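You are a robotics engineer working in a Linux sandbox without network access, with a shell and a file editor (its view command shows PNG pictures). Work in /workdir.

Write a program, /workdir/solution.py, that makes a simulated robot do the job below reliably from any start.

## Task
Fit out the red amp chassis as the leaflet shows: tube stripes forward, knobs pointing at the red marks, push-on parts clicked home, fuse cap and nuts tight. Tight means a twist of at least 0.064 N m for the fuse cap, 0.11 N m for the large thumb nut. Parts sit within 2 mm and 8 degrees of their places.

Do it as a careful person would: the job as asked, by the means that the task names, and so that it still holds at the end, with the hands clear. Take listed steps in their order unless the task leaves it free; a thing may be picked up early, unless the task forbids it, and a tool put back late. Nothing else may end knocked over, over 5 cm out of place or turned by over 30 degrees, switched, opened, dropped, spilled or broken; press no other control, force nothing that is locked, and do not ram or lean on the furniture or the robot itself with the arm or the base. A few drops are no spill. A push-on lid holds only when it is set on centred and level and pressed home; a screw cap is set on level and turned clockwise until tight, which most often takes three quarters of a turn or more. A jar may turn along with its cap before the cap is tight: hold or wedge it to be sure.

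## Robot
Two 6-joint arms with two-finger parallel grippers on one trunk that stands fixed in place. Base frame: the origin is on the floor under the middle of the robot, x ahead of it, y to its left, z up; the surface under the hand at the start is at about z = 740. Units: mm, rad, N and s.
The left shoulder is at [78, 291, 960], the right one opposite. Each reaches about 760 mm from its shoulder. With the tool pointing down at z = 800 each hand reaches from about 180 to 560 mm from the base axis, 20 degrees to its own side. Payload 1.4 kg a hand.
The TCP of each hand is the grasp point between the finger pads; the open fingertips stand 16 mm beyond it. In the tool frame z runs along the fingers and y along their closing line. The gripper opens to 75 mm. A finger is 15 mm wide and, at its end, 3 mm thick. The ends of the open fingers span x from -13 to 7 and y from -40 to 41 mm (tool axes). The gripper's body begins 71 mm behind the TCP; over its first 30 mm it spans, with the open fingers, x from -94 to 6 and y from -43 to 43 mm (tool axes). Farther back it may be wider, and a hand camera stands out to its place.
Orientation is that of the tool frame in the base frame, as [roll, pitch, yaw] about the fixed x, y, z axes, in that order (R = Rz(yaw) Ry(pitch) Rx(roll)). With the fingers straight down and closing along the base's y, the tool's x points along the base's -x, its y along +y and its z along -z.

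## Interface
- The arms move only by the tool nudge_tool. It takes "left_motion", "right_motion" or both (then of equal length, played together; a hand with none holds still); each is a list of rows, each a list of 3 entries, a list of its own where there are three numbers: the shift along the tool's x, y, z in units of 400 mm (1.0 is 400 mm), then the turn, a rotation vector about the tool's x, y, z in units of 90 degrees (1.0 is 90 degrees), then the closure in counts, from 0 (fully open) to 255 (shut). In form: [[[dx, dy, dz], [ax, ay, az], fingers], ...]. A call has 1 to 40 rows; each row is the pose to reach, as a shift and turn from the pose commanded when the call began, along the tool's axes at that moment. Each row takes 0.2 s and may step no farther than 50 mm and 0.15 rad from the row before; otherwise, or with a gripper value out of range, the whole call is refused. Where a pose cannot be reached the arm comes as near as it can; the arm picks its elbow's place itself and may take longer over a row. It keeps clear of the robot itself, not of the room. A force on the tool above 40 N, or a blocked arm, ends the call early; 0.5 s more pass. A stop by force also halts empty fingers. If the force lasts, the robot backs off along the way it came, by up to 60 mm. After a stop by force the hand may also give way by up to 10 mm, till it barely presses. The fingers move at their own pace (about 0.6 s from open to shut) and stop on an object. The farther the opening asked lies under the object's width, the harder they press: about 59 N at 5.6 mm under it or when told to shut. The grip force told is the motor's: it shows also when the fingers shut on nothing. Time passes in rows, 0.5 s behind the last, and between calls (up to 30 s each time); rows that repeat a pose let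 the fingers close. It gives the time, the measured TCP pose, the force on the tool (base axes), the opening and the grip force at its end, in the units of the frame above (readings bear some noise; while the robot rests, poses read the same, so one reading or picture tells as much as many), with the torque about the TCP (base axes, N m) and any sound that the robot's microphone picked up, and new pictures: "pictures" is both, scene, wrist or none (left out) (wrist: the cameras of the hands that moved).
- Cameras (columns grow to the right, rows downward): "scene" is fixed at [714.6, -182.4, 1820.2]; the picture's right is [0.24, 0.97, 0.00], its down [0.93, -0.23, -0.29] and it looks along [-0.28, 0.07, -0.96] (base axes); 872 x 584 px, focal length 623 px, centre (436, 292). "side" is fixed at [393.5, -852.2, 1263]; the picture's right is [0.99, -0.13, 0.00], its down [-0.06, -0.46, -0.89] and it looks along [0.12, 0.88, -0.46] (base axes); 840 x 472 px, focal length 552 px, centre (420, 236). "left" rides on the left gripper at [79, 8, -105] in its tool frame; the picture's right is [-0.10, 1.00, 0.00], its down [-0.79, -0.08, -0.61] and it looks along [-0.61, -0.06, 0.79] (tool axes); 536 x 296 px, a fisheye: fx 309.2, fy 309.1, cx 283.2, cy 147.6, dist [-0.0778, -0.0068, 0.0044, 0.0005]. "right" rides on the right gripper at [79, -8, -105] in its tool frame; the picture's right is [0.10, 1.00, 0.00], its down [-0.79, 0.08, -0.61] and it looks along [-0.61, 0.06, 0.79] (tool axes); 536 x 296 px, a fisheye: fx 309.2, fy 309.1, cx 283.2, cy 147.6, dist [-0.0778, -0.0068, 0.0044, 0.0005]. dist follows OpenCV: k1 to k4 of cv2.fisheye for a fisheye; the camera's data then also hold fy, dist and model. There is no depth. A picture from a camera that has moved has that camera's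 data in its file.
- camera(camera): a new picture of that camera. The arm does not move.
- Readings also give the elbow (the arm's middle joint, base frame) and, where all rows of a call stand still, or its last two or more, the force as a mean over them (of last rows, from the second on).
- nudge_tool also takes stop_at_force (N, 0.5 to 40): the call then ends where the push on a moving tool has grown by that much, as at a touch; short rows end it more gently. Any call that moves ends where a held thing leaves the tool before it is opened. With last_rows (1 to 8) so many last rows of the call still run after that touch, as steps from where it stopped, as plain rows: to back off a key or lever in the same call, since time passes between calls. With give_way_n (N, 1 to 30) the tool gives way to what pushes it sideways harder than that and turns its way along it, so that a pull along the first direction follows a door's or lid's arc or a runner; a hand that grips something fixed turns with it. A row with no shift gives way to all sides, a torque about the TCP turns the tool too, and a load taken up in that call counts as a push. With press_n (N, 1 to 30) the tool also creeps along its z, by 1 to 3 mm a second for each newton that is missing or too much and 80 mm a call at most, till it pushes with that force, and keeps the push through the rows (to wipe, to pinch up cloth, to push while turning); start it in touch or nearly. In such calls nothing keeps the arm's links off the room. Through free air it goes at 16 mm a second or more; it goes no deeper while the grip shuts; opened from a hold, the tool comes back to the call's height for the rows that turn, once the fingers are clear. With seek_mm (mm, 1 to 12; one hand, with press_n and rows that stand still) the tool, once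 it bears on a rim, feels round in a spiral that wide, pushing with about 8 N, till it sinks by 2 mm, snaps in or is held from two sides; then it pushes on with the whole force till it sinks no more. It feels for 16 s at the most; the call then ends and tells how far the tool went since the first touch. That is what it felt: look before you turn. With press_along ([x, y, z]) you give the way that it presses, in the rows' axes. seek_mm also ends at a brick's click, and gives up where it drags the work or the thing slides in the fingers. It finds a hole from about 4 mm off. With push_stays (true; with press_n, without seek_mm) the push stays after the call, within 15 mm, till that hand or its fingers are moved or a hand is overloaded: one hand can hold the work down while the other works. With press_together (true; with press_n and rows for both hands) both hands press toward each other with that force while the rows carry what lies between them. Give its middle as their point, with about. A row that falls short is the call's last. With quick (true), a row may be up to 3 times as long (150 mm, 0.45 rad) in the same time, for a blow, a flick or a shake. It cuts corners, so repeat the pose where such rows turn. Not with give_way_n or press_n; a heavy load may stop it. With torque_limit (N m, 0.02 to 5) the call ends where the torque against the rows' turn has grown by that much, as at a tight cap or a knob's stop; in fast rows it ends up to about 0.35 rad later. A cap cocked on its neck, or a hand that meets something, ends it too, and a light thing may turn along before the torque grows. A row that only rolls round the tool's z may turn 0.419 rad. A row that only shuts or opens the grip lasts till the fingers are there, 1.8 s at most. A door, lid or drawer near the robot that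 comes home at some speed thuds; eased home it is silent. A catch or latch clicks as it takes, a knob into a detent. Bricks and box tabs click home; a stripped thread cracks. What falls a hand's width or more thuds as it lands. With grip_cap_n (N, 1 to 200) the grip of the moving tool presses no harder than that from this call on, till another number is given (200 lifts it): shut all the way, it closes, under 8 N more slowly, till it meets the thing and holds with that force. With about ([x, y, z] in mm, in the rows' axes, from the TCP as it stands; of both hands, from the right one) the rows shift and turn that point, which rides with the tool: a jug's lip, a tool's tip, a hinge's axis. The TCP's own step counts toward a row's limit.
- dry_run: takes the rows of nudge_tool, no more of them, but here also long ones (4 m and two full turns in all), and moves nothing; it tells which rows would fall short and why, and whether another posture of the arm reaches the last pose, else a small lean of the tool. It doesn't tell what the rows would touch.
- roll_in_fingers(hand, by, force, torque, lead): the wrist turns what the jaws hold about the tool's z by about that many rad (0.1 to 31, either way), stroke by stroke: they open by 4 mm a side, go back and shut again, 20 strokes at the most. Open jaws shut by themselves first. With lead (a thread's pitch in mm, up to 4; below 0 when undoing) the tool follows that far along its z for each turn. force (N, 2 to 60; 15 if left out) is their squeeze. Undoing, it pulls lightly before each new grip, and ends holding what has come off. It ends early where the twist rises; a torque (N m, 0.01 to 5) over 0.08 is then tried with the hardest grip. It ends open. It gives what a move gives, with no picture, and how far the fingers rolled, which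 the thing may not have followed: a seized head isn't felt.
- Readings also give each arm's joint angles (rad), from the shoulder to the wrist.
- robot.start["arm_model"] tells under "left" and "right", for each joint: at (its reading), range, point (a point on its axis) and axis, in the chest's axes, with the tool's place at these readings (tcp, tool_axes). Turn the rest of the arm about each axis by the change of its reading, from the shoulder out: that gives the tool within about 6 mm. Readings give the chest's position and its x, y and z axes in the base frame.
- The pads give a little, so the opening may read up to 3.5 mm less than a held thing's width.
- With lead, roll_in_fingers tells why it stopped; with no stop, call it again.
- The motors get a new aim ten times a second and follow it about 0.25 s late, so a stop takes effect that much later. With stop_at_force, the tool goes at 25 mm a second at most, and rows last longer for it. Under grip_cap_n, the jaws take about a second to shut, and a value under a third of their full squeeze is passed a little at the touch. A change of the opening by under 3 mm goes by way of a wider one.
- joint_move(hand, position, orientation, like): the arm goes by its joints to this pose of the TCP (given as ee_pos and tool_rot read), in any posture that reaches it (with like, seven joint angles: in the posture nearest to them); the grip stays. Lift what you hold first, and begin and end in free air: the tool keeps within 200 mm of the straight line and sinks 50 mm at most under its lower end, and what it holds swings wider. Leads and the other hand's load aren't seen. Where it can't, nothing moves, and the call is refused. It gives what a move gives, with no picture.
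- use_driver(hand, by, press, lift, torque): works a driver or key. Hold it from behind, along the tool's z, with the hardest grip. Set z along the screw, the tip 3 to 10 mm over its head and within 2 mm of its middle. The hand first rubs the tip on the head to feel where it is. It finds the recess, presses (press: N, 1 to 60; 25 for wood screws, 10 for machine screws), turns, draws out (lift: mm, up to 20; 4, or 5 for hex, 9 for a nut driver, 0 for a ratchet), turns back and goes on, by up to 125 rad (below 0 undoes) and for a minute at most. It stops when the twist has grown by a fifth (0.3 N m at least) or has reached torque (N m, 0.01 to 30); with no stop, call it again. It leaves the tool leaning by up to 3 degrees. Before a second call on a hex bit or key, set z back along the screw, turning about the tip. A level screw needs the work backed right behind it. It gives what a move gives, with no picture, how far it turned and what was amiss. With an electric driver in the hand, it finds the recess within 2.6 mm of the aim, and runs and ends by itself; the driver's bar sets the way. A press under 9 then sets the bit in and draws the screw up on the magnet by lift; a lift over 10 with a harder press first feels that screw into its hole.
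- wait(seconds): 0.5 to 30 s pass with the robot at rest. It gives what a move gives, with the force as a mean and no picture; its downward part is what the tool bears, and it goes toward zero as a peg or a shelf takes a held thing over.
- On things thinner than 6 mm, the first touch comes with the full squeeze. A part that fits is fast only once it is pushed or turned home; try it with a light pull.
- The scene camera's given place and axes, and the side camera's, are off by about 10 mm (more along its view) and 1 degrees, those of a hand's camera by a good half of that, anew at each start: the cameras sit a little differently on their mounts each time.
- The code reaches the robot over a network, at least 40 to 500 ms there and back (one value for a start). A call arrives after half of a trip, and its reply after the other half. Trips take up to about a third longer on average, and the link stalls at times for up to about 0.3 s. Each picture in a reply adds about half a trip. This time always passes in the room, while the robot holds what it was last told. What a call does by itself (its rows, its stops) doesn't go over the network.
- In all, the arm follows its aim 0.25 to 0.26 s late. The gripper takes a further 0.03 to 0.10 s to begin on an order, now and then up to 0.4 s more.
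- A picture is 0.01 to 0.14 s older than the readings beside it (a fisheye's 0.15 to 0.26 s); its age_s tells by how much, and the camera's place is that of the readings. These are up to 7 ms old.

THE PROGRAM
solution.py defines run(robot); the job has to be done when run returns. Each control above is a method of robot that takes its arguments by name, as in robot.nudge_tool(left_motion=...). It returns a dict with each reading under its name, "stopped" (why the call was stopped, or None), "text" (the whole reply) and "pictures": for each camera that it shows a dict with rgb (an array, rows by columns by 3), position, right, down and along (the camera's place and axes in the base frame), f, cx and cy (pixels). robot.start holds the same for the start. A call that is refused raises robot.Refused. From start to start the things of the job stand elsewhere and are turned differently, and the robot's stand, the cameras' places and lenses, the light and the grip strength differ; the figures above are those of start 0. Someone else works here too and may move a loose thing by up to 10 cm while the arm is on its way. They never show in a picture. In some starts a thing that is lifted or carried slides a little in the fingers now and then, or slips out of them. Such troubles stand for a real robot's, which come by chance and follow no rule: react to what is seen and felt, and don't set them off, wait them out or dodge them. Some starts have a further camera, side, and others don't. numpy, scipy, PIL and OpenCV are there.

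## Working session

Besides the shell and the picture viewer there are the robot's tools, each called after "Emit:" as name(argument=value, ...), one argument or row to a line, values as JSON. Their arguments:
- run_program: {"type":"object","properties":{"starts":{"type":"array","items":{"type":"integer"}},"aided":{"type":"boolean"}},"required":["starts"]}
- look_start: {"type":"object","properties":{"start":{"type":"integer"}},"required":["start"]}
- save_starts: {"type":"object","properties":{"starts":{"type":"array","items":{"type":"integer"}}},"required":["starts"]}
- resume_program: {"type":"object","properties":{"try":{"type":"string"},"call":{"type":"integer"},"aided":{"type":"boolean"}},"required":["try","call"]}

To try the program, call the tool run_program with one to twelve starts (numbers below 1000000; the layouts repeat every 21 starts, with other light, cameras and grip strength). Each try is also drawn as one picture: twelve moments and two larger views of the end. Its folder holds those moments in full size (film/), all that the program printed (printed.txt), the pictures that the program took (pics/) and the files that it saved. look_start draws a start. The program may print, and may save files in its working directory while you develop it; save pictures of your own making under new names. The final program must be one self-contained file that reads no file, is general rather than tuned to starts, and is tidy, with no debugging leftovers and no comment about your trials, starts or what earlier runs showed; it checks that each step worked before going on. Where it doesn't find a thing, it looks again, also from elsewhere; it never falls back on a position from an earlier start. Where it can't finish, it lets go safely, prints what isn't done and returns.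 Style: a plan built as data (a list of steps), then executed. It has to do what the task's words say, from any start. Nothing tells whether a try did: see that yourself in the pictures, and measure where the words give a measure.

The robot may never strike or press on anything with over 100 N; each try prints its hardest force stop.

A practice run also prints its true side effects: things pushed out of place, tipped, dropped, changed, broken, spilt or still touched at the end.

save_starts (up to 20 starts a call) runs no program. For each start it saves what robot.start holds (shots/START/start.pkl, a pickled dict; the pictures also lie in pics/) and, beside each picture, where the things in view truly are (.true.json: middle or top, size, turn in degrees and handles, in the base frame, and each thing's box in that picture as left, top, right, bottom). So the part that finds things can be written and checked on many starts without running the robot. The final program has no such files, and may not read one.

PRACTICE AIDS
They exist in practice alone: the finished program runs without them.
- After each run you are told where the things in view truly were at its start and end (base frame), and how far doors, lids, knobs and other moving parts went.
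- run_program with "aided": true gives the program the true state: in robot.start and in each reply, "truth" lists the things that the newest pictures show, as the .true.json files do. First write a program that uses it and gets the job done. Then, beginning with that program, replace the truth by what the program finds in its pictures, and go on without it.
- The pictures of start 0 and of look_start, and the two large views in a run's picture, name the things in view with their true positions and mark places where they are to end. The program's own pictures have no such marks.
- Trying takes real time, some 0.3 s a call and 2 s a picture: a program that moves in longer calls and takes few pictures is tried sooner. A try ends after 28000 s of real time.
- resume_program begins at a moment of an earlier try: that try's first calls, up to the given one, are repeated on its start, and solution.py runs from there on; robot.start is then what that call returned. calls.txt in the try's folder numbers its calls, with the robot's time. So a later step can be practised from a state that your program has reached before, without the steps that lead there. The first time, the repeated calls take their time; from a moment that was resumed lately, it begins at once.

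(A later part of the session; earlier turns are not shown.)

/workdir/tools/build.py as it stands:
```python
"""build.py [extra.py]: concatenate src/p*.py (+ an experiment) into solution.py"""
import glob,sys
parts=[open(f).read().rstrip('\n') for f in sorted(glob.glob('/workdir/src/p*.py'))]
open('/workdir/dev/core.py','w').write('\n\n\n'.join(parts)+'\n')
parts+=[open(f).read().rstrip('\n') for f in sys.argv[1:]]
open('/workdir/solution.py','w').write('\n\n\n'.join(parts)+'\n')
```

```bash
cd /workdir; cat src/p9_fitting.py
```

```text
# ---------------------------------------------------------------- handling and fitting

PATIENCE, MOST_GRIPS = 2000, 40     # seconds and grips for one step
GENTLE_SQUEEZE, STROKE_SQUEEZE, HOLD_DOWN = 15, 33, 4     # N
TIGHT = .18              # N m: well over what the cap and the nuts need
RING_RIMS = [(14.5, 7)]
PROBES = 1.05 * np.sqrt(np.arange(26))[:, None] * turn(Z, np.arange(26) * 137.5 * DEG)[:, :2, X]


class Fitter(Lookout):
    """Takes the parts and fits them."""

    def __init__(self, robot, plan):
        super().__init__(robot, [step.kind for step in plan])
        self.plan, self.step = plan, None

    def undone(self):
        return [step for step in self.plan if all(part.fitted is not step for part in self.world.parts)]

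    def behind(self):
        """Whether the part of an earlier step has come loose."""
        return any(step in self.undone() for step in self.plan[:self.plan.index(self.step)])

    def seat(self, step):
        return self.world.chassis.pose @ shift(*step.place)

    @staticmethod
    def ready(part):
        """Whether a part may go straight to its seat: its marks must be known, and the little jewel be taken squarely."""
        return part.known and (upright(part.pose) or part.shape is not JEWEL)

    def goal(self, step, part):
        """The part's seat or, till it is ready for that, a stand on which its marks should face the robot."""
        if self.ready(part):
            return Goal(self.seat(step), step.hover, bool(step.turns))
        arm = min(self.arms, key=lambda arm: length(arm.root()[:3, 3] - part.middle))
        spot = put_down(part.shape, self.planner.stand([arm], part))
        return Goal(spot @ turn(Z, np.arctan2(*(spot - arm.root())[1::-1, 3])))

    def fit(self, step):
        """Do one step of the plan, through as many grips and tries as it takes, unless an earlier one comes undone."""
        part = next((part for part in self.world.parts if part.shape is step.kind and self.over_seat(step, part.pose)), None)
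        pictures, holder, tries, troubled, begun, self.step = [], None, 0, False, self.clock, step
        for _ in range(MOST_GRIPS):
            if self.clock > begun + PATIENCE:
                break
            place = target = None
            try:
                if troubled:
                    holder, troubled = self.recover(holder, step), False
                if not holder:
                    if self.behind():
                        return
                    if not (part in self.world.parts and self.over_seat(step, part.pose)):
                        part = self.find(step.kind, part, pictures)
                    pictures, place = [], part.middle
                    move = self.planner.plan_pick(part, self.goal(step, part))
                    holder, tries = move.arm, 2 * (move.target is None)
                    target = self.pick(part, move, step)
                if target is None:
                    move = self.planner.plan_carry(holder, self.goal(step, part), tries < 2 and not self.behind())
                    place = move.target[:3, 3]
                    if not (move.final and self.ready(part)):
                        self.hover(holder, move.target, 25)
                        pictures, holder = [self.set_down(holder, move.target)], None
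                        continue
                    tries += 1
                    self.hover(holder, move.target, step.hover)
                    target = self.insert(holder, move.target, step.rims)
                part.fitted = step
                step.fasten(self, holder, step, target)
                self.check(holder, step, part)
                if self.world.clicks < sum(other.latched for other in self.world.parts):
                    self.world.loosen()
                return
            except Trouble as trouble:
                print(f"{step.name}: {trouble}")
                troubled = True
                self.world.failures += [place] * (place is not None)
                if part:
                    part.fitted = None
        raise Lost(f"the {step.name} does not go on")

    @property
    def clock(self):
        return max(arm.reading["time_s"] for arm in self.arms)

    def over_seat(self, step, pose):
        """Whether a part at this pose would rest on its seat."""
        off = (pose - self.seat(step))[:3, 3]
        return length(off[:2]) < 6 and -8 < off[Z] < step.rims[0][0] + 2

    def recover(self, arm, step):
        """Get clear after some trouble. Gives the arm if it still holds its part."""
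        if not (arm and arm.part):
            return None
        part, pose = arm.part, arm.pose() @ arm.held
        if self.holds(arm):
            height = carry(pose, part.shape.hull)[:, Z].min() - self.seat(step)[Z, 3]
            if self.lifts(arm, step.hover - height if height > -15 else 20):
                return arm
        part.pose, arm.part = pose, None
        if not self.over_seat(step, pose):
            self.world.parts.remove(part)
        self.let_go(arm, part)
        return None

    # -- taking and putting down

    @staticmethod
    def holds(arm):
        return arm.opening > min(.55 * arm.width, arm.width - 4.5)

    def lifts(self, arm, height):
        """Take the held part up. Gives whether it came along."""
        self.rise(arm, height)
        if (arm.pose_at(arm.aim) - arm.pose())[Z, 3] < 12:
            return True
        arm.relax()
        return False

    def pick(self, part, move, step):
        """Grip a part and lift it. One that already sits on its thread stays there, and its target is given."""
        arm, kind, seated = move.arm, part.shape, self.over_seat(step, part.pose)
        part.missed = [*part.missed, part.pose @ move.grasp]
        self.go(arm, self.planner.standoff(arm, part.pose @ move.grasp, move.width + move.room), move.width + move.room + 1)
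        arm.settle(tolerance=3)
        picture, others = self.look(arm), [other for other in self.world.parts if other is not part]
        cov = resting_spread(part, 1.5, 1.2, .7)
        scan = Scan(picture, self.world, others, part.middle, self.world.over_deck(part.middle) and not seated)
        pose, score = best_near([scan], kind, part.pose, cov)
        if score < .15 * kind.least and len(part.missed) == 1:
            raise Trouble("it is no longer where it was")
        planned, part.pose = part.pose, pose
        refine(part, [picture], self.world, cov)
        hand, arm.width = part.variant_like(planned) @ move.grasp, move.width
        arm.slide(hand)
        arm.settle(hand, limit=12 if move.target is None else 5)
        arm.shut(kind.squeeze if upright(part.pose) or kind.extent > 35 else GENTLE_SQUEEZE)
        if self.holds(arm) and arm.opening < move.width + 3:
            arm.part, arm.held, arm.taken = part, squared(kind, inverse(arm.pose()) @ part.pose), part.pose
            arm.width = min(move.width, arm.opening + 2)
            part.doubt(2 if upright(part.pose) else 6)
            if seated and step.turns and move.final:
                off = inverse(self.seat(step)) @ arm.pose() @ arm.held
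                return self.seat(step) @ shift(*off[:2, 3]) @ turn(Z, heading(off))
            part.latched = seated
            lifted, part.latched = self.lifts(arm, step.hover if seated else 30), False
            if lifted:
                part.missed, part.score = part.missed[:-1], max(part.score, 2 * kind.least)
                return
            arm.part = None
        elif seated and not self.holds(arm):
            self.world.parts.remove(part)
        self.let_go(arm, part)
        raise Trouble("it did not come up in the fingers")

    def hover(self, arm, target, height):
        """Bring the held part over a target, and look where the hand has got to."""
        self.go(arm, shift(z=height) @ target @ inverse(arm.held))
        if not self.holds(arm):
            raise Trouble("it has slipped out of the fingers")
        arm.settle(tolerance=3)
        self.look(arm)

    def set_down(self, arm, target):
        """Stand or lay the held part on the bench or in a ring. Gives a picture of it there."""
        part, grasp = arm.part, inverse(arm.held)
        if part.shape in (POWER, RECTIFIER) and in_holder(part.shape, target):
            with suppress(Astray):
                target = self.insert(arm, target, RING_RIMS)
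            heights = [min(self.height(arm, target) - 4, 2), -4]
        else:
            arm.settle(shift(z=24) @ target @ grasp, 1)
            heights = 12, 4, -4
        for height in heights:
            arm.slide(shift(z=height) @ target @ grasp, speed=3)
            if (arm.pose() - arm.pose_at(arm.aim))[Z, 3] > 4.5:
                break
        self.release(arm)
        part.pose, part.missed = put_down(part.shape, shift(*(part.pose - target)[:2, 3]) @ target), []
        part.doubt(2 if upright(target) else 10)
        return self.look(arm)

    def release(self, arm):
        """Let go of the held part; of a clicked-in one, which a light pull would loosen, while pressing on it."""
        force = HOLD_DOWN * arm.part.latched
        arm.relax(force)
        part, arm.part.pose, arm.part = arm.part, arm.pose() @ arm.held, None
        self.let_go(arm, part, force)

    def let_go(self, arm, part, force=0):
        opening = self.planner.widest(arm, part, max(arm.width, arm.opening))
        clear = self.planner.standoff(arm, arm.pose(), opening)
        arm.open_to(opening, force)
        arm.slide(clear)

    # -- fitting

    @staticmethod
    def height(arm, target):
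        """How far the held part's underside still is over its target."""
        hull = arm.part.shape.hull
        return carry(arm.pose() @ arm.held, hull[hull[:, Z] == 0])[:, Z].max() - target[Z, 3]

    def insert(self, arm, target, rims):
        """Lower the held part into its place, finding the way in at each rim. Gives the target as it was felt."""
        above, arm.clicked = shift(z=rims[0][0] + 4) @ target @ inverse(arm.held), False
        if not upright(arm.taken):
            arm.shut(arm.part.shape.squeeze)
        arm.slide(above)
        for _ in range(2):
            arm.settle(above)
            self.look(arm)
            if length((arm.pose() @ arm.held - target)[:2, 3]) < .8:
                break
        for rim, sunk in rims:
            target = self.probe(arm, target, rim, sunk)
        return target

    def probe(self, arm, target, rim, sunk):
        """Dip the held part at places ever farther from its target, till it sinks past a rim."""
        kind, grasp, rests, undone = arm.part.shape, inverse(arm.held), [], self.undone()

        def dip(before, place):
            level = np.median(rests) if rests else rim
            bottom = min(level - 7, sunk - 3)
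            heights = level + 3, level + 3, level + .5, level - 3, bottom, bottom
            stops = [(before, level + 3)] * 2 + [(place, height) for height in heights]
            arm.send(arm.solve(np.array([shift(*xy, height) @ target @ grasp for xy, height in stops])))
            if self.undone() != undone:
                raise Trouble("a part that was fitted has come loose")
            return self.height(arm, target)

        arm.slide(shift(z=rim + 4) @ target @ grasp, speed=6)
        for before, place in zip(np.vstack([PROBES[:1], PROBES]), PROBES):
            rests.append(dip(before, place))
            if arm.clicked or rests[-1] < sunk:
                return shift(*place) @ target
            if len(rests) >= 7 and np.ptp(rests) > (rim - sunk) / 2:
                deepest = PROBES[:len(rests)][np.array(rests) < min(rests) + np.ptp(rests) / 4].mean(0)
                dip(place, deepest)
                return shift(*deepest) @ target
        if kind.hole and rim > kind.middle[Z]:
            arm.part.odds = arm.part.odds - (3, 0)
        raise Astray("it does not find its way in")

    def push_home(self, arm, target, forces=(4, 8, 14, 20, 25)):
        """Press ever harder till something clicks."""
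        for force in forces:
            if not (arm.clicked or self.behind()):
                arm.press([arm.aim] * 2, target[:3, 3], force)
        return arm.clicked and not self.behind()

    def click(self, arm, step, target):
        arm.slide(shift(z=-2) @ target @ inverse(arm.held), speed=3)
        if not self.push_home(arm, target):
            arm.part.doubt(25)
            raise Trouble("it does not click home")
        self.release(arm)
        if not arm.clicked:
            raise Trouble("something has popped loose")

    def click_from_above(self, arm, step, target):
        """For a part that the fingers may not take all the way: if need be, let go and press on its top."""
        part = arm.part
        self.push_home(arm, target, (4, 8))
        self.release(arm)
        tips = hand_balls(0, 0)[:, :3]
        hand = framed(arm.pose()[:3, :3], (0, 0, 0))
        lowest = carry(hand, tips[tips[:, Z] > 15])
        tip = np.average(lowest, 0, np.exp(-lowest[:, Z]))
        hand = shift(*target[:3, 3] - tip + (0, 0, step.kind.height)) @ hand
        if not arm.clicked:
            arm.shut(20)
            arm.slide(shift(z=20) @ hand, shift(z=8) @ hand)
            arm.settle(shift(z=7) @ hand)
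            arm.slide(shift(z=-3) @ hand, speed=2)
            part.latched, part.fitted = self.push_home(arm, target), step
            arm.slide(shift(z=30) @ hand)
        if not arm.clicked:
            raise Trouble("it does not click home")

    def leave(self, arm, step, target):
        """For a part that only rests in its place."""
        arm.slide(shift(z=max(step.rims[0][0] - 15, -3)) @ target @ inverse(arm.held), speed=3)
        if self.height(arm, target) > step.rims[0][1]:
            raise Trouble("it does not go down into its place")
        self.release(arm)

    def screw(self, arm, step, target):
        """Start the part on its thread and turn it clockwise, stroke by stroke, till it stands up to the twist."""
        part, grasp, height = arm.part, inverse(arm.held), self.height(arm, target)
        first, last = self.planner.stroke(arm, target)

        def angle():
            middle = (first + last) / 2
            return middle + heading(turn(Z, -middle) @ inverse(target) @ arm.pose_at(arm.aim) @ inverse(grasp))

        def sweep(end, up=0):
            angles = np.linspace(angle(), end, int(abs(end - angle()) / .125) + 2)
            return arm.solve(shift(z=height + up) @ target @ turn(Z, angles) @ grasp)

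        for aside in np.diff(PROBES[::3], axis=0):
            arm.press(sweep(last), target[:3, 3], 3)
            arm.send(sweep(last))
            height = self.height(arm, target)
            arm.slide(shift(z=10) @ arm.pose_at(arm.aim), speed=3)
            if height < step.rims[0][1] - 4.5:
                if 180 in step.kind.tilts:
                    arm.held, arm.taken = arm.held @ step.kind.flip, arm.taken @ step.kind.flip
                raise Trouble("it slides past its thread, as if upside down")
            if self.height(arm, target) < height + 4:
                break
            target = shift(*aside) @ target
            arm.send(sweep(first, 10))
            arm.slide(shift(z=-12) @ arm.pose_at(arm.aim), speed=3)
        else:
            raise Trouble("the thread does not take")
        arm.send(sweep(last))
        arm.part, part.pose, stops, turns = None, shift(z=height) @ target, 0, 0
        for _ in range(int(2 * step.turns * 2 * np.pi / (first - last)) + 4):
            try:
                arm.open_to(arm.width + 9)
                arm.send(sweep(first))
                arm.shut(STROKE_SQUEEZE)
                arm.send(sweep(last), torque_limit=TIGHT * (1 + stops / 3 * (turns < .6 * step.turns)))
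                stops = 0
            except Tight:
                stops += 1
            except Trouble as trouble:
                print(f"{step.name}: {trouble}")
            stroke = (first - angle()) / (2 * np.pi)
            turns, height = turns + stroke, max(height - .65 * stroke, 0)
            tight = stops >= (2 if turns > .6 * step.turns else 4)
            if tight:
                break
        arm.relax()
        self.let_go(arm, part)
        if not tight:
            raise Trouble("it does not get tight")

    def check(self, arm, step, part):
        """Look whether the part sits in its place and faces the right way."""
        kind, seat, world = step.kind, self.seat(step), self.world
        if kind.keyed:
            part.pose, part.odds, pictures = seat, np.zeros(len(part.odds)), [self.look(arm)]
            part.odds[np.r_[-4:5] % len(part.odds)] = 1.5
            play = spread((2.5, 0, 0) if kind is GUARD else (0, 0, 8 * (kind is KNOB)), 0)
            cov = recast(spread((.4, .2, .4), (1, 1, 2.5)) + play, shift(*kind.middle))
            for count in (2, 3, 4):
                pictures.append(self.look_closely(arm, part, pictures))
                others = [other for other in world.parts if other is not part]
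                scans = [Scan(picture, world, others, part.middle) for picture in pictures]
                part.pose, score = best_near(scans, kind, part.pose, cov)
                refine(part, pictures[-1 - (count == 2):], world, cov)
                off = inverse(seat) @ part.pose
                turned = abs(wrapped(heading(off) * 2) / 2 if kind is GUARD else heading(off))
                seated = part.latched or carry(off, kind.hull[kind.hull[:, Z] == 0])[:, Z].max() < 4.5
                if part.within(5) > .8 and turned < 4 * DEG and seated:
                    break
            if not (part.known and turned < 5.5 * DEG and seated):
                raise Trouble("it does not sit as the leaflet shows")
        part.pose = seat

    def finish(self):
        """Put down whatever is held and take the hands away."""
        for arm in self.arms:
            if arm.part and self.holds(arm):
                target = self.planner.plan_carry(arm, Goal(self.planner.free_spot([arm], arm.part)), False).target
                self.go(arm, shift(z=20) @ target @ inverse(arm.held))
                self.set_down(arm, target)
        self.park()


# ---------------------------------------------------------------- the plan

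@dataclass(eq=False)
class Step:
    name: str
    kind: Kind
    place: tuple          # of the part's origin on the chassis
    hover: float          # from how far over that place it is lowered
    rims: list            # the heights at which it has to find its way in, each with the one under which it is in
    fasten: object
    turns: float = 0      # that its thread takes


PLAN = [
    Step("first preamp tube", PREAMP, (TUBE_ROW, NOVALS[1], 810.3), 23, [(9, 3.8)], Fitter.click),
    Step("second preamp tube", PREAMP, (TUBE_ROW, NOVALS[0], 810.3), 23, [(9, 3.8)], Fitter.click),
    Step("first shield", SHIELD, (TUBE_ROW, NOVALS[1], DECK), 74, [(55, 47), (11.7, 4)], Fitter.click),
    Step("second shield", SHIELD, (TUBE_ROW, NOVALS[0], DECK), 74, [(55, 47), (11.7, 4)], Fitter.click),
    Step("rectifier", RECTIFIER, (TUBE_ROW, OCTALS[2], 806.5), 29, [(15.5, 8.4)], Fitter.click),
    Step("first power tube", POWER, (TUBE_ROW, OCTALS[0], 806.5), 29, [(15.5, 8.4)], Fitter.click),
    Step("second power tube", POWER, (TUBE_ROW, OCTALS[1], 806.5), 29, [(15.5, 8.4)], Fitter.click),
    Step("first knob", KNOB, (PANEL_ROW, SHAFTS[2], 807), 26, [(13, 5.5)], Fitter.click),
    Step("second knob", KNOB, (PANEL_ROW, SHAFTS[1], 807), 26, [(13, 5.5)], Fitter.click),
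    Step("third knob", KNOB, (PANEL_ROW, SHAFTS[0], 807), 26, [(13, 5.5)], Fitter.click),
    Step("fuse", FUSE, (PANEL_ROW, FUSE_HOLDER, 805), 32, [(19, 14)], Fitter.leave),
    Step("pilot jewel", JEWEL, (PANEL_ROW, LAMP, 807.5), 20, [(7, 3)], Fitter.click_from_above),
    Step("fuse cap", CAP, (PANEL_ROW, FUSE_HOLDER, 818), 31, [(6, 4)], Fitter.screw, 3),
    Step("guard", GUARD, (TUBE_ROW, np.mean(POSTS), 914.5), 25, [(9.5, 5)], Fitter.leave),
    Step("first thumb nut", NUT, (TUBE_ROW, POSTS[0], 925.5), 21, [(7.5, 6)], Fitter.screw, 6.2),
    Step("second thumb nut", NUT, (TUBE_ROW, POSTS[1], 925.5), 21, [(7.5, 6)], Fitter.screw, 6.2),
]


def run(robot):
    fitter = Fitter(robot, PLAN)
    try:
        fitter.begin()
        for _ in range(2 * len(PLAN)):
            for step in fitter.undone()[:1]:
                fitter.fit(step)
    except (Lost, Trouble, robot.Refused) as reason:
        print(f"Stopped: {reason}.")
    try:
        fitter.finish()
    except (Trouble, robot.Refused) as reason:
        print(f"Could not clear the hands: {reason}.")
    print("Not done:", ", ".join(step.name for step in fitter.undone()) or "nothing")
```

```bash
cd /workdir; python3 tools/build.py; python3 -m py_compile solution.py && md5sum solution.py; wc -l solution.py; grep -n -i "truth\|INJECT\|SUBSETS\|CAP_S\|open(\|pickle\|imwrite" solution.py; cp solution.py dev/solution_033.py; cp -r src dev/src_033
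free -m; ps aux --sort=-rss | head -5
```

```text
c7c2ba93192bf536c5362f21f57f2edf  solution.py
2707 solution.py
               total        used        free      shared  buff/cache   available
Mem:            3984         327        3702          13         157        3656
Swap:              0           0           0
USER       PID %CPU %MEM    VSZ   RSS TTY      STAT START   TIME COMMAND
root         1  0.5  0.3  66916 14124 ?        S<Ll 12:41   2:26 /process_api --firecracker-init --addr 0.0.0.0:2024 --max-ws-buffer-size 32768 --block-local-connections --log-vsock-port 5002 --control-vsock-port 5001 --listen-vsock-port 2024 --tcp-readiness-only --auth-required
agent     1673  0.0  0.1   5944  4912 ?        Ss   12:44   0:00 bash /dev/fd/3
agent     6586  0.0  0.1   7112  4232 ?        R    19:35   0:00 ps aux --sort=-rss
```

Emit:
run_program(
  starts=[1008,1009,1010,1011,1012,1013,1014,1015,1016,1017],
)

```text
start 1008: the program ran to its end; ended at 2143 s after 984 calls; force stops 0; side effects: none; picture: runs/033_start1008/film.png
truly, at the start (base frame, mm): amp chassis middle [510.0, -5.0, 841.0], turned -90.0 degrees; ceramic fuse middle [485.0, -240.0, 765.0], turned -90.0 degrees; tube guard middle [343.0, -5.0, 766.0], turned -90.0 degrees; small preamp tube middle [540.0, 230.0, 780.0], turned -90.0 degrees; tube shield middle [374.0, 413.0, 773.0], turned -136.0 degrees; small preamp tube middle [557.0, 378.0, 768.0], turned 174.0 degrees; tube shield middle [321.0, 141.0, 782.0], turned -153.0 degrees; black power tube middle [640.0, -161.0, 755.0], turned 5.0 degrees; black power tube middle [642.0, -270.0, 783.0], turned -94.0 degrees; brown rectifier tube middle [496.0, -358.0, 766.0], turned 144.0 degrees; pointer knob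 middle [301.0, 226.0, 759.0], turned -169.0 degrees; pointer knob middle [372.0, 313.0, 759.0], turned 98.0 degrees; pointer knob middle [466.0, 348.0, 759.0], turned -97.0 degrees; green pilot jewel middle [328.0, -357.0, 758.0], turned 44.0 degrees; fuse cap middle [407.0, -220.0, 760.0], turned 52.0 degrees; large thumb nut middle [290.0, -221.0, 745.0], turned 106.0 degrees
truly, at the end (base frame, mm): amp chassis middle [510.0, -5.0, 841.0], turned -90.0 degrees; ceramic fuse middle [442.0, -140.0, 821.0], turned 13.0 degrees; tube guard middle [499.0, -55.0, 920.0], turned -90.0 degrees; small preamp tube middle [500.0, 133.0, 838.0], turned -92.0 degrees; tube shield middle [500.0, 133.0, 839.0], turned -129.0 degrees; small preamp tube middle [500.0, 85.0, 838.0], turned -90.0 degrees; tube shield middle [500.0, 85.0, 839.0], turned -151.0 degrees; black power tube middle [500.0, -51.0, 849.0], turned -87.0 degrees; black power tube middle [500.0, 3.0, 849.0], turned -91.0 degrees; brown rectifier tube middle [500.0, -108.0, 859.0], turned -90.0 degrees; pointer knob middle [444.0, 105.0, 817.0], turned -91.0 degrees; pointer knob middle [444.0, -15.0, 817.0], turned -90.0 degrees; pointer knob middle [444.0, 45.0, 817.0], turned -91.0 degrees; green pilot jewel middle [442.0, -80.0, 817.0], turned 84.0 degrees; fuse cap middle [442.0, -140.0, 829.0], turned 79.0 degrees; large thumb nut middle [500.0, -157.0, 931.0], turned 108.0 degrees
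second thumb nut: stopped in row 8 (right hand): the held thing left the tool; the commanded pose is now the measured one
Not done: nothing

start 1009: the program ran to its end; ended at 2254 s after 1017 calls; force stops 0; side effects: none; picture: runs/033_start1009/film.png
truly, at the start (base frame, mm): amp chassis middle [410.0, -105.0, 841.0], turned -90.0 degrees; ceramic fuse middle [385.0, -340.0, 765.0], turned -90.0 degrees; tube guard middle [243.0, -105.0, 766.0], turned -90.0 degrees; small preamp tube middle [479.0, 157.0, 760.0], turned -162.0 degrees; tube shield middle [309.0, 289.0, 754.0], turned -1.0 degrees; small preamp tube middle [413.0, 267.0, 768.0], turned 160.0 degrees; tube shield middle [224.0, 79.0, 782.0], turned -114.0 degrees; black power tube middle [511.0, -342.0, 792.0], turned 165.0 degrees; black power tube middle [507.0, -423.0, 792.0], turned 55.0 degrees; brown rectifier tube middle [341.0, -447.0, 767.0], turned 68.0 degrees; pointer knob middle [283.0, 124.0, 759.0], turned 22.0 degrees; pointer knob middle [216.0, 146.0, 759.0], turned 154.0 degrees; pointer knob middle [239.0, 274.0, 750.0], turned -113.0 degrees; green pilot jewel middle [402.0, -492.0, 749.0], turned 44.0 degrees; fuse cap middle [290.0, -323.0, 760.0], turned 138.0 degrees; large thumb nut middle [237.0, -328.0, 754.0], turned 158.0 degrees
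truly, at the end (base frame, mm): amp chassis middle [409.0, -105.0, 841.0], turned -90.0 degrees; ceramic fuse middle [341.0, -240.0, 821.0], turned 13.0 degrees; tube guard middle [400.0, -156.0, 920.0], turned -90.0 degrees; small preamp tube middle [400.0, 33.0, 838.0], turned -90.0 degrees; tube shield middle [400.0, 33.0, 839.0], turned -105.0 degrees; small preamp tube middle [400.0, -15.0, 838.0], turned -90.0 degrees; tube shield middle [400.0, -15.0, 839.0], turned 3.0 degrees; black power tube middle [400.0, -97.0, 849.0], turned -87.0 degrees; black power tube middle [399.0, -151.0, 849.0], turned -95.0 degrees; brown rectifier tube middle [399.0, -208.0, 859.0], turned -89.0 degrees; pointer knob middle [344.0, -115.0, 817.0], turned -89.0 degrees; pointer knob middle [344.0, 5.0, 817.0], turned -93.0 degrees; pointer knob middle [344.0, -55.0, 817.0], turned -91.0 degrees; green pilot jewel middle [341.0, -180.0, 817.0], turned 72.0 degrees; fuse cap middle [341.0, -240.0, 829.0], turned 160.0 degrees; large thumb nut middle [400.0, -55.0, 931.0], turned -30.0 degrees
Not done: nothing

start 1010: the program ran to its end; ended at 2535 s after 1041 calls; force stops 0; side effects: none; picture: runs/033_start1010/film.png
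truly, at the start (base frame, mm): amp chassis middle [510.0, -55.0, 841.0], turned -90.0 degrees; ceramic fuse middle [485.0, -290.0, 765.0], turned -90.0 degrees; tube guard middle [343.0, -55.0, 766.0], turned -90.0 degrees; small preamp tube middle [504.0, 217.0, 777.0], turned -36.0 degrees; tube shield middle [338.0, 101.0, 782.0], turned 112.0 degrees; small preamp tube middle [546.0, 281.0, 777.0], turned 99.0 degrees; tube shield middle [408.0, 323.0, 773.0], turned -15.0 degrees; black power tube middle [488.0, -321.0, 764.0], turned -91.0 degrees; black power tube middle [604.0, -355.0, 792.0], turned 70.0 degrees; brown rectifier tube middle [431.0, -403.0, 766.0], turned 180.0 degrees; pointer knob middle [377.0, 179.0, 759.0], turned -115.0 degrees; pointer knob middle [287.0, 190.0, 753.0], turned 173.0 degrees; pointer knob middle [418.0, 267.0, 759.0], turned -90.0 degrees; green pilot jewel middle [607.0, -272.0, 758.0], turned -124.0 degrees; fuse cap middle [410.0, -290.0, 760.0], turned -90.0 degrees; large thumb nut middle [331.0, -218.0, 754.0], turned -65.0 degrees
truly, at the end (base frame, mm): amp chassis middle [510.0, -55.0, 841.0], turned -90.0 degrees; ceramic fuse middle [442.0, -190.0, 821.0], turned 3.0 degrees; tube guard middle [499.0, -107.0, 920.0], turned -90.0 degrees; small preamp tube middle [500.0, 83.0, 838.0], turned -90.0 degrees; tube shield middle [500.0, 35.0, 839.0], turned 119.0 degrees; small preamp tube middle [500.0, 35.0, 838.0], turned -89.0 degrees; tube shield middle [500.0, 83.0, 839.0], turned -8.0 degrees; black power tube middle [500.0, -101.0, 849.0], turned -92.0 degrees; black power tube middle [500.0, -47.0, 849.0], turned -91.0 degrees; brown rectifier tube middle [500.0, -158.0, 859.0], turned -91.0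 degrees; pointer knob middle [444.0, -65.0, 817.0], turned -90.0 degrees; pointer knob middle [444.0, 55.0, 817.0], turned -94.0 degrees; pointer knob middle [444.0, -5.0, 817.0], turned -90.0 degrees; green pilot jewel middle [442.0, -130.0, 817.0], turned 82.0 degrees; fuse cap middle [442.0, -190.0, 829.0], turned -101.0 degrees; large thumb nut middle [500.0, -207.0, 931.0], turned -123.0 degrees
third knob: it is no longer where it was
Not done: nothing

start 1011: the program ran to its end; ended at 2461 s after 1061 calls; force stops 0; side effects: none; picture: runs/033_start1011/film.png
truly, at the start (base frame, mm): amp chassis middle [408.0, 27.0, 841.0], turned -91.0 degrees; ceramic fuse middle [385.0, -240.0, 765.0], turned -90.0 degrees; tube guard middle [243.0, -5.0, 766.0], turned -90.0 degrees; small preamp tube middle [435.0, 254.0, 766.0], turned -172.0 degrees; tube shield middle [518.0, 228.0, 782.0], turned -88.0 degrees; small preamp tube middle [421.0, 342.0, 777.0], turned 77.0 degrees; tube shield middle [338.0, 329.0, 782.0], turned -106.0 degrees; black power tube middle [535.0, -219.0, 783.0], turned 130.0 degrees; black power tube middle [446.0, -391.0, 759.0], turned -56.0 degrees; brown rectifier tube middle [411.0, -389.0, 761.0], turned 0.0 degrees; pointer knob middle [251.0, 171.0, 759.0], turned -89.0 degrees; pointer knob middle [314.0, 254.0, 759.0], turned -153.0 degrees; pointer knob middle [246.0, 290.0, 759.0], turned 108.0 degrees; green pilot jewel middle [570.0, -329.0, 748.0], turned 54.0 degrees; fuse cap middle [349.0, -204.0, 760.0], turned -106.0 degrees; large thumb nut middle [247.0, -150.0, 754.0], turned 128.0 degrees
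truly, at the end (base frame, mm): amp chassis middle [408.0, 27.0, 841.0], turned -91.0 degrees; ceramic fuse middle [337.0, -107.0, 821.0], turned -107.0 degrees; tube guard middle [397.0, -24.0, 920.0], turned -91.0 degrees; tube shield middle [399.0, 117.0, 839.0], turned -119.0 degrees; small preamp tube middle [399.0, 117.0, 838.0], turned -90.0 degrees; tube shield middle [400.0, 165.0, 839.0], turned -104.0 degrees; black power tube middle [398.0, 35.0, 849.0], turned -89.0 degrees; black power tube middle [397.0, -19.0, 849.0], turned -91.0 degrees; brown rectifier tube middle [396.0, -76.0, 859.0], turned -91.0 degrees; pointer knob middle [344.0, 138.0, 817.0], turned -91.0 degrees; pointer knob middle [343.0, 78.0, 817.0], turned -89.0 degrees; pointer knob middle [342.0, 18.0, 817.0], turned -91.0 degrees; green pilot jewel middle [339.0, -47.0, 817.0], turned -4.0 degrees; fuse cap middle [338.0, -107.0, 829.0], turned -104.0 degrees; large thumb nut middle [395.0, -125.0, 931.0], turned 97.0 degrees; large thumb nut middle [399.0, 77.0, 931.0], turned -132.0 degrees
Not done: nothing

start 1012: the program ran to its end; ended at 2179 s after 990 calls; force stops 0; side effects: none; picture: runs/033_start1012/film.png
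truly, at the start (base frame, mm): amp chassis middle [410.0, 45.0, 841.0], turned -90.0 degrees; ceramic fuse middle [385.0, -190.0, 765.0], turned -90.0 degrees; tube guard middle [243.0, 45.0, 766.0], turned -90.0 degrees; small preamp tube middle [446.0, 308.0, 777.0], turned -178.0 degrees; tube shield middle [447.0, 448.0, 773.0], turned 92.0 degrees; small preamp tube middle [456.0, 389.0, 777.0], turned -157.0 degrees; tube shield middle [317.0, 446.0, 773.0], turned -153.0 degrees; black power tube middle [460.0, -190.0, 794.0], turned -90.0 degrees; black power tube middle [460.0, -265.0, 794.0], turned -90.0 degrees; brown rectifier tube middle [396.0, -310.0, 766.0], turned 125.0 degrees; pointer knob middle [217.0, 275.0, 759.0], turned -125.0 degrees; pointer knob middle [320.0, 335.0, 759.0], turned -126.0 degrees; pointer knob middle [236.0, 352.0, 759.0], turned 127.0 degrees; green pilot jewel middle [548.0, -157.0, 749.0], turned -13.0 degrees; fuse cap middle [331.0, -246.0, 760.0], turned -84.0 degrees; large thumb nut middle [210.0, -101.0, 754.0], turned 149.0 degrees
truly, at the end (base frame, mm): amp chassis middle [410.0, 45.0, 841.0], turned -90.0 degrees; ceramic fuse middle [342.0, -90.0, 821.0], turned 3.0 degrees; tube guard middle [400.0, -5.0, 920.0], turned -90.0 degrees; small preamp tube middle [400.0, 183.0, 838.0], turned -89.0 degrees; tube shield middle [400.0, 183.0, 839.0], turned -157.0 degrees; small preamp tube middle [400.0, 135.0, 838.0], turned -90.0 degrees; tube shield middle [400.0, 135.0, 839.0], turned -147.0 degrees; black power tube middle [400.0, 53.0, 849.0], turned -91.0 degrees; black power tube middle [400.0, -1.0, 849.0], turned -90.0 degrees; brown rectifier tube middle [400.0, -58.0, 859.0], turned -92.0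 degrees; pointer knob middle [344.0, 95.0, 817.0], turned -89.0 degrees; pointer knob middle [344.0, 35.0, 817.0], turned -90.0 degrees; pointer knob middle [344.0, 155.0, 817.0], turned -89.0 degrees; green pilot jewel middle [342.0, -30.0, 817.0], turned -51.0 degrees; fuse cap middle [342.0, -90.0, 829.0], turned -40.0 degrees; large thumb nut middle [400.0, 95.0, 931.0], turned -116.0 degrees
second preamp tube: it does not sit as the leaflet shows
Not done: nothing

start 1013: the program ran to its end; ended at 2277 s after 914 calls; force stops 0; side effects: none; picture: runs/033_start1013/film.png
truly, at the start (base frame, mm): amp chassis middle [410.0, 45.0, 841.0], turned -90.0 degrees; ceramic fuse middle [385.0, -190.0, 765.0], turned -89.0 degrees; tube guard middle [243.0, 45.0, 766.0], turned -90.0 degrees; small preamp tube middle [401.0, 267.0, 777.0], turned -61.0 degrees; tube shield middle [493.0, 358.0, 782.0], turned 138.0 degrees; small preamp tube middle [417.0, 327.0, 777.0], turned -124.0 degrees; tube shield middle [587.0, 358.0, 773.0], turned -59.0 degrees; black power tube middle [580.0, -181.0, 755.0], turned 90.0 degrees; black power tube middle [388.0, -224.0, 764.0], turned -130.0 degrees; brown rectifier tube middle [350.0, -345.0, 758.0], turned 117.0 degrees; pointer knob middle [263.0, 251.0, 759.0], turned -124.0 degrees; pointer knob middle [282.0, 300.0, 759.0], turned -90.0 degrees; pointer knob middle [305.0, 497.0, 750.0], turned -31.0 degrees; green pilot jewel middle [281.0, -111.0, 758.0], turned 177.0 degrees; fuse cap middle [312.0, -152.0, 760.0], turned -19.0 degrees; large thumb nut middle [238.0, -104.0, 754.0], turned -174.0 degrees
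truly, at the end (base frame, mm): amp chassis middle [410.0, 45.0, 841.0], turned -90.0 degrees; tube guard middle [400.0, -6.0, 920.0], turned -90.0 degrees; small preamp tube middle [400.0, 135.0, 838.0], turned -92.0 degrees; tube shield middle [400.0, 135.0, 839.0], turned 150.0 degrees; tube shield middle [400.0, 183.0, 839.0], turned -129.0 degrees; black power tube middle [400.0, 53.0, 849.0], turned -89.0 degrees; black power tube middle [400.0, -1.0, 849.0], turned -89.0 degrees; brown rectifier tube middle [400.0, -58.0, 859.0], turned -91.0 degrees; pointer knob middle [344.0, 95.0, 817.0], turned -92.0 degrees; pointer knob middle [344.0, 35.0, 817.0], turned -90.0 degrees; pointer knob middle [344.0, 155.0, 817.0], turned -89.0 degrees; green pilot jewel middle [342.0, -30.0, 817.0], turned 125.0 degrees; fuse cap middle [342.0, -90.0, 829.0], turned -24.0 degrees; large thumb nut middle [400.0, 95.0, 931.0], turned -85.0 degrees; large thumb nut middle [400.0, -107.0, 931.0], turned -154.0 degrees
Not done: nothing

start 1014: the program ran to its end; ended at 2327 s after 896 calls; force stops 0; side effects: none; picture: runs/033_start1014/film.png
truly, at the start (base frame, mm): amp chassis middle [460.0, -55.0, 841.0], turned -90.0 degrees; ceramic fuse middle [435.0, -290.0, 765.0], turned -90.0 degrees; tube guard middle [293.0, -55.0, 766.0], turned -90.0 degrees; small preamp tube middle [485.0, 218.0, 777.0], turned 10.0 degrees; tube shield middle [540.0, 213.0, 782.0], turned -27.0 degrees; small preamp tube middle [485.0, 347.0, 768.0], turned 113.0 degrees; tube shield middle [431.0, 349.0, 773.0], turned 16.0 degrees; black power tube middle [544.0, -282.0, 792.0], turned -25.0 degrees; black power tube middle [562.0, -338.0, 792.0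], turned -6.0 degrees; brown rectifier tube middle [415.0, -404.0, 767.0], turned -102.0 degrees; pointer knob middle [350.0, 168.0, 759.0], turned -111.0 degrees; pointer knob middle [295.0, 208.0, 759.0], turned 154.0 degrees; pointer knob middle [317.0, 350.0, 750.0], turned 31.0 degrees; green pilot jewel middle [287.0, -350.0, 758.0], turned -54.0 degrees; fuse cap middle [391.0, -263.0, 760.0], turned -117.0 degrees; large thumb nut middle [265.0, -244.0, 754.0], turned 37.0 degrees
truly, at the end (base frame, mm): amp chassis middle [460.0, -55.0, 841.0], turned -90.0 degrees; ceramic fuse middle [405.0, -216.0, 808.0], turned 25.0 degrees; tube guard middle [450.0, -106.0, 920.0], turned -90.0 degrees; small preamp tube middle [450.0, 35.0, 838.0], turned -90.0 degrees; tube shield middle [450.0, 83.0, 839.0], turned 164.0 degrees; small preamp tube middle [450.0, 83.0, 838.0], turned -89.0 degrees; tube shield middle [450.0, 35.0, 839.0], turned 135.0 degrees; black power tube middle [450.0, -101.0, 849.0], turned -96.0 degrees; black power tube middle [450.0, -47.0, 849.0], turned -92.0 degrees; brown rectifier tube middle [450.0, -158.0, 859.0], turned -90.0 degrees; pointer knob middle [394.0, -65.0, 817.0], turned -91.0 degrees; pointer knob middle [394.0, -5.0, 817.0], turned -92.0 degrees; pointer knob middle [394.0, 55.0, 817.0], turned -90.0 degrees; green pilot jewel middle [392.0, -130.0, 817.0], turned -44.0 degrees; fuse cap middle [392.0, -190.0, 829.0], turned -75.0 degrees; large thumb nut middle [450.0, -207.0, 931.0], turned -72.0 degrees
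first thumb nut: it is no longer where it was
Not done: nothing

start 1015: the program ran to its end; ended at 2264 s after 1055 calls; force stops 0; side effects: none; picture: runs/033_start1015/film.png
truly, at the start (base frame, mm): amp chassis middle [510.0, 95.0, 841.0], turned -90.0 degrees; ceramic fuse middle [485.0, -140.0, 765.0], turned -90.0 degrees; tube guard middle [343.0, 95.0, 766.0], turned -90.0 degrees; small preamp tube middle [516.0, 333.0, 777.0], turned 180.0 degrees; tube shield middle [654.0, 292.0, 754.0], turned -119.0 degrees; small preamp tube middle [536.0, 452.0, 777.0], turned 98.0 degrees; tube shield middle [433.0, 496.0, 773.0], turned -151.0 degrees; black power tube middle [597.0, -164.0, 792.0], turned 83.0 degrees; black power tube middle [642.0, -241.0, 783.0], turned -2.0 degrees; brown rectifier tube middle [457.0, -323.0, 758.0], turned 49.0 degrees; pointer knob middle [278.0, 300.0, 750.0], turned -175.0 degrees; pointer knob middle [362.0, 324.0, 759.0], turned -156.0 degrees; pointer knob middle [275.0, 369.0, 751.0], turned -100.0 degrees; green pilot jewel middle [411.0, -297.0, 749.0], turned 3.0 degrees; fuse cap middle [450.0, -129.0, 760.0], turned -109.0 degrees; large thumb nut middle [356.0, -88.0, 754.0], turned -61.0 degrees
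truly, at the end (base frame, mm): amp chassis middle [510.0, 95.0, 841.0], turned -90.0 degrees; tube guard middle [499.0, 45.0, 920.0], turned -90.0 degrees; small preamp tube middle [500.0, 233.0, 838.0], turned -92.0 degrees; tube shield middle [500.0, 233.0, 839.0], turned -17.0 degrees; small preamp tube middle [500.0, 185.0, 838.0], turned -90.0 degrees; tube shield middle [500.0, 185.0, 839.0], turned -151.0 degrees; black power tube middle [500.0, 103.0, 849.0], turned -84.0 degrees; black power tube middle [500.0, 49.0, 849.0], turned -89.0 degrees; brown rectifier tube middle [500.0, -8.0, 859.0], turned -91.0 degrees; pointer knob middle [444.0, 145.0, 817.0], turned -90.0 degrees; pointer knob middle [444.0, 85.0, 817.0], turned -89.0 degrees; pointer knob middle [444.0, 205.0, 817.0], turned -92.0 degrees; green pilot jewel middle [442.0, 20.0, 817.0], turned 45.0 degrees; fuse cap middle [442.0, -40.0, 829.0], turned -141.0 degrees; large thumb nut middle [500.0, -57.0, 931.0], turned -33.0 degrees; large thumb nut middle [500.0, 145.0, 931.0], turned -156.0 degrees
Not done: nothing

start 1016: the program ran to its end; ended at 2164 s after 1001 calls; force stops 0; side effects: none; picture: runs/033_start1016/film.png
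truly, at the start (base frame, mm): amp chassis middle [560.0, -5.0, 841.0], turned -90.0 degrees; ceramic fuse middle [535.0, -240.0, 765.0], turned -90.0 degrees; tube guard middle [393.0, -5.0, 766.0], turned -90.0 degrees; small preamp tube middle [621.0, 235.0, 777.0], turned -111.0 degrees; tube shield middle [560.0, 227.0, 782.0], turned -90.0 degrees; small preamp tube middle [587.0, 341.0, 777.0], turned -43.0 degrees; tube shield middle [468.0, 331.0, 782.0], turned -70.0 degrees; black power tube middle [610.0, -240.0, 794.0], turned -90.0 degrees; black power tube middle [661.0, -344.0, 792.0], turned -161.0 degrees; brown rectifier tube middle [565.0, -366.0, 766.0], turned 160.0 degrees; pointer knob middle [366.0, 215.0, 759.0], turned -47.0 degrees; pointer knob middle [509.0, 262.0, 759.0], turned 68.0 degrees; pointer knob middle [420.0, 373.0, 751.0], turned 156.0 degrees; fuse cap middle [425.0, -276.0, 760.0], turned 61.0 degrees; large thumb nut middle [360.0, -169.0, 754.0], turned -159.0 degrees; large thumb nut middle [386.0, -281.0, 754.0], turned 66.0 degrees
truly, at the end (base frame, mm): amp chassis middle [560.0, -5.0, 841.0], turned -90.0 degrees; ceramic fuse middle [492.0, -140.0, 821.0], turned 102.0 degrees; tube guard middle [550.0, -56.0, 920.0], turned -90.0 degrees; small preamp tube middle [550.0, 133.0, 838.0], turned -90.0 degrees; tube shield middle [550.0, 85.0, 839.0], turned -74.0 degrees; small preamp tube middle [550.0, 85.0, 838.0], turned -93.0 degrees; tube shield middle [550.0, 133.0, 839.0], turned -49.0 degrees; black power tube middle [550.0, -51.0, 849.0], turned -91.0 degrees; black power tube middle [550.0, 3.0, 849.0], turned -95.0 degrees; brown rectifier tube middle [550.0, -108.0, 859.0], turned -89.0 degrees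; pointer knob middle [494.0, -15.0, 817.0], turned -90.0 degrees; pointer knob middle [494.0, 45.0, 817.0], turned -89.0 degrees; pointer knob middle [494.0, 105.0, 817.0], turned -90.0 degrees; green pilot jewel middle [492.0, -80.0, 817.0], turned 92.0 degrees; fuse cap middle [492.0, -140.0, 829.0], turned 106.0 degrees; large thumb nut middle [550.0, 45.0, 931.0], turned -77.0 degrees
third knob: stopped in row 3 (left hand): the held thing left the tool; the commanded pose is now the measured one
third knob: stopped in row 14 (left hand): the held thing left the tool; the commanded pose is now the measured one
Not done: nothing

start 1017: the program ran to its end; ended at 2499 s after 1104 calls; force stops 0; side effects: none; picture: runs/033_start1017/film.png
truly, at the start (base frame, mm): amp chassis middle [560.0, -5.0, 841.0], turned -90.0 degrees; tube guard middle [393.0, -5.0, 766.0], turned -90.0 degrees; small preamp tube middle [588.0, 265.0, 777.0], turned -86.0 degrees; tube shield middle [736.0, 160.0, 773.0], turned -162.0 degrees; small preamp tube middle [570.0, 332.0, 777.0], turned 27.0 degrees; tube shield middle [484.0, 197.0, 782.0], turned 112.0 degrees; black power tube middle [693.0, -285.0, 783.0], turned -102.0 degrees; black power tube middle [709.0, -324.0, 756.0], turned -109.0 degrees; brown rectifier tube middle [511.0, -345.0, 767.0], turned 57.0 degrees; pointer knob middle [389.0, 194.0, 759.0], turned 84.0 degrees; pointer knob middle [364.0, 248.0, 759.0], turned 13.0 degrees; pointer knob middle [394.0, 318.0, 759.0], turned 10.0 degrees; green pilot jewel middle [716.0, -298.0, 748.0], turned -25.0 degrees; fuse cap middle [437.0, -291.0, 760.0], turned 49.0 degrees; large thumb nut middle [417.0, -217.0, 754.0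], turned 142.0 degrees; large thumb nut middle [373.0, -245.0, 754.0], turned 117.0 degrees
truly, at the end (base frame, mm): amp chassis middle [560.0, -5.0, 841.0], turned -90.0 degrees; tube guard middle [550.0, -56.0, 920.0], turned -90.0 degrees; small preamp tube middle [550.0, 133.0, 838.0], turned -91.0 degrees; tube shield middle [550.0, 133.0, 839.0], turned 168.0 degrees; small preamp tube middle [550.0, 85.0, 838.0], turned -92.0 degrees; tube shield middle [550.0, 85.0, 839.0], turned 118.0 degrees; black power tube middle [550.0, 3.0, 849.0], turned -88.0 degrees; black power tube middle [550.0, -51.0, 849.0], turned -91.0 degrees; brown rectifier tube middle [550.0, -108.0, 859.0], turned -90.0 degrees; pointer knob middle [494.0, 45.0, 817.0], turned -90.0 degrees; pointer knob middle [494.0, 105.0, 817.0], turned -89.0 degrees; pointer knob middle [494.0, -15.0, 817.0], turned -91.0 degrees; green pilot jewel middle [492.0, -80.0, 817.0], turned -179.0 degrees; fuse cap middle [492.0, -140.0, 829.0], turned 140.0 degrees; large thumb nut middle [550.0, 45.0, 931.0], turned -175.0 degrees; large thumb nut middle [550.0, -157.0, 931.0], turned 83.0 degrees
Not done: nothing
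```

```bash
cd /workdir; ls runs/033_start1014 | head; ls runs/033_start1014/pics | wc -l; ls runs/033_start1014/pics | sed -n '1,6p'; sed -n '1,3p' runs/033_start1014/calls.txt | cut -c1-300; cat runs/033_start1014/pics/$(ls runs/033_start1014/pics | grep json | sed -n 50p) | head -40 | tr -d '\n '; echo; cat dev/ends.py; grep -n "FUSE" src/*.py
```

```text
calls.txt
film
film.png
pics
printed.txt
solution.py
382
000_left.json
000_left.png
000_right.json
000_right.png
000_scene.json
000_scene.png
1 1.0 s joint_move
2 5.2 s nudge_tool
3 6.2 s joint_move
{"position":[294.1,264.2,842.3],"right":[0.3198,0.9444,0.0761],"down":[0.3117,-0.1808,0.9328],"along":[0.8948,-0.2745,-0.3522],"f":309.2,"cx":283.2,"cy":147.6,"fy":309.1,"dist":[-0.0778,-0.0068,0.0044,0.0005],"model":"fisheye","age_s":0.242}
import sys,glob,os,re,cv2,numpy as np
def pics(d): return sorted(glob.glob(d+'/pics/*.png'),key=lambda f:int(os.path.basename(f).split('_')[0]))
def sheet(ims,labels,out,cols):
    h=max(i.shape[0] for i in ims); w=max(i.shape[1] for i in ims); S=np.zeros((h*((len(ims)-1)//cols+1),w*cols,3),np.uint8)
    for k,i in enumerate(ims):
        i=i.copy(); cv2.putText(i,str(labels[k]),(3,14),0,.5,(0,0,255),1); S[k//cols*h:k//cols*h+i.shape[0],k%cols*w:k%cols*w+i.shape[1]]=i
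    cv2.imwrite('/workdir/v/'+out,S)
if __name__=='__main__':
    ims=[];L=[]
    for d in sorted(glob.glob('/workdir/runs/%s_start*'%sys.argv[1])):
        im=cv2.imread(sorted(glob.glob(d+'/film/*.png'))[-1]); big=cv2.imread(d+'/film.png')[600:,:640]
        m=(big[...,0]>200)&(big[...,2]>200)&(big[...,1]<70); ys,xs=np.nonzero(m); cx,cy=int(np.median(xs)),int(np.median(ys))
        P=np.pad(im,((80,80),(80,80),(0,0))); ims.append(cv2.resize(P[cy:cy+160,cx:cx+160],None,fx=2.5,fy=2.5,interpolation=cv2.INTER_CUBIC)); L.append(d[-4:])
    sheet(ims,L,'ends.png',4)
src/p3_shapes.py:8:LAMP, FUSE_HOLDER = -75., -135.
src/p3_shapes.py:11:FUSE_STAND, JEWEL_RING, NUT_PINS = (-25, -235), (-100, -300), [(-160, -200), (-160, -260)]
src/p3_shapes.py:53:              post(PANEL_ROW, FUSE_HOLDER, 9, DECK, 817), post(PANEL_ROW, FUSE_HOLDER, 6, DECK, 824)]
src/p3_shapes.py:64:              post(*FUSE_STAND, 8.5, BOARD, 761), post(*JEWEL_RING, 9, BOARD, 758)]
src/p3_shapes.py:288:FUSE = Kind("fuse",
src/p3_shapes.py:290:            [(0, 3.1), (32, 3.1)], [Grip((20, 32), 6.2)], (0, 90), (8, 11, 14), holders=([FUSE_STAND], 6, 0), least=1.3)
src/p6_planning.py:128:                 - (NEVER if part.shape is FUSE else 25) * ~on_board(places))
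src/p9_fitting.py:400:    Step("fuse", FUSE, (PANEL_ROW, FUSE_HOLDER, 805), 32, [(19, 14)], Fitter.leave),
src/p9_fitting.py:402:    Step("fuse cap", CAP, (PANEL_ROW, FUSE_HOLDER, 818), 31, [(6, 4)], Fitter.screw, 3),
```

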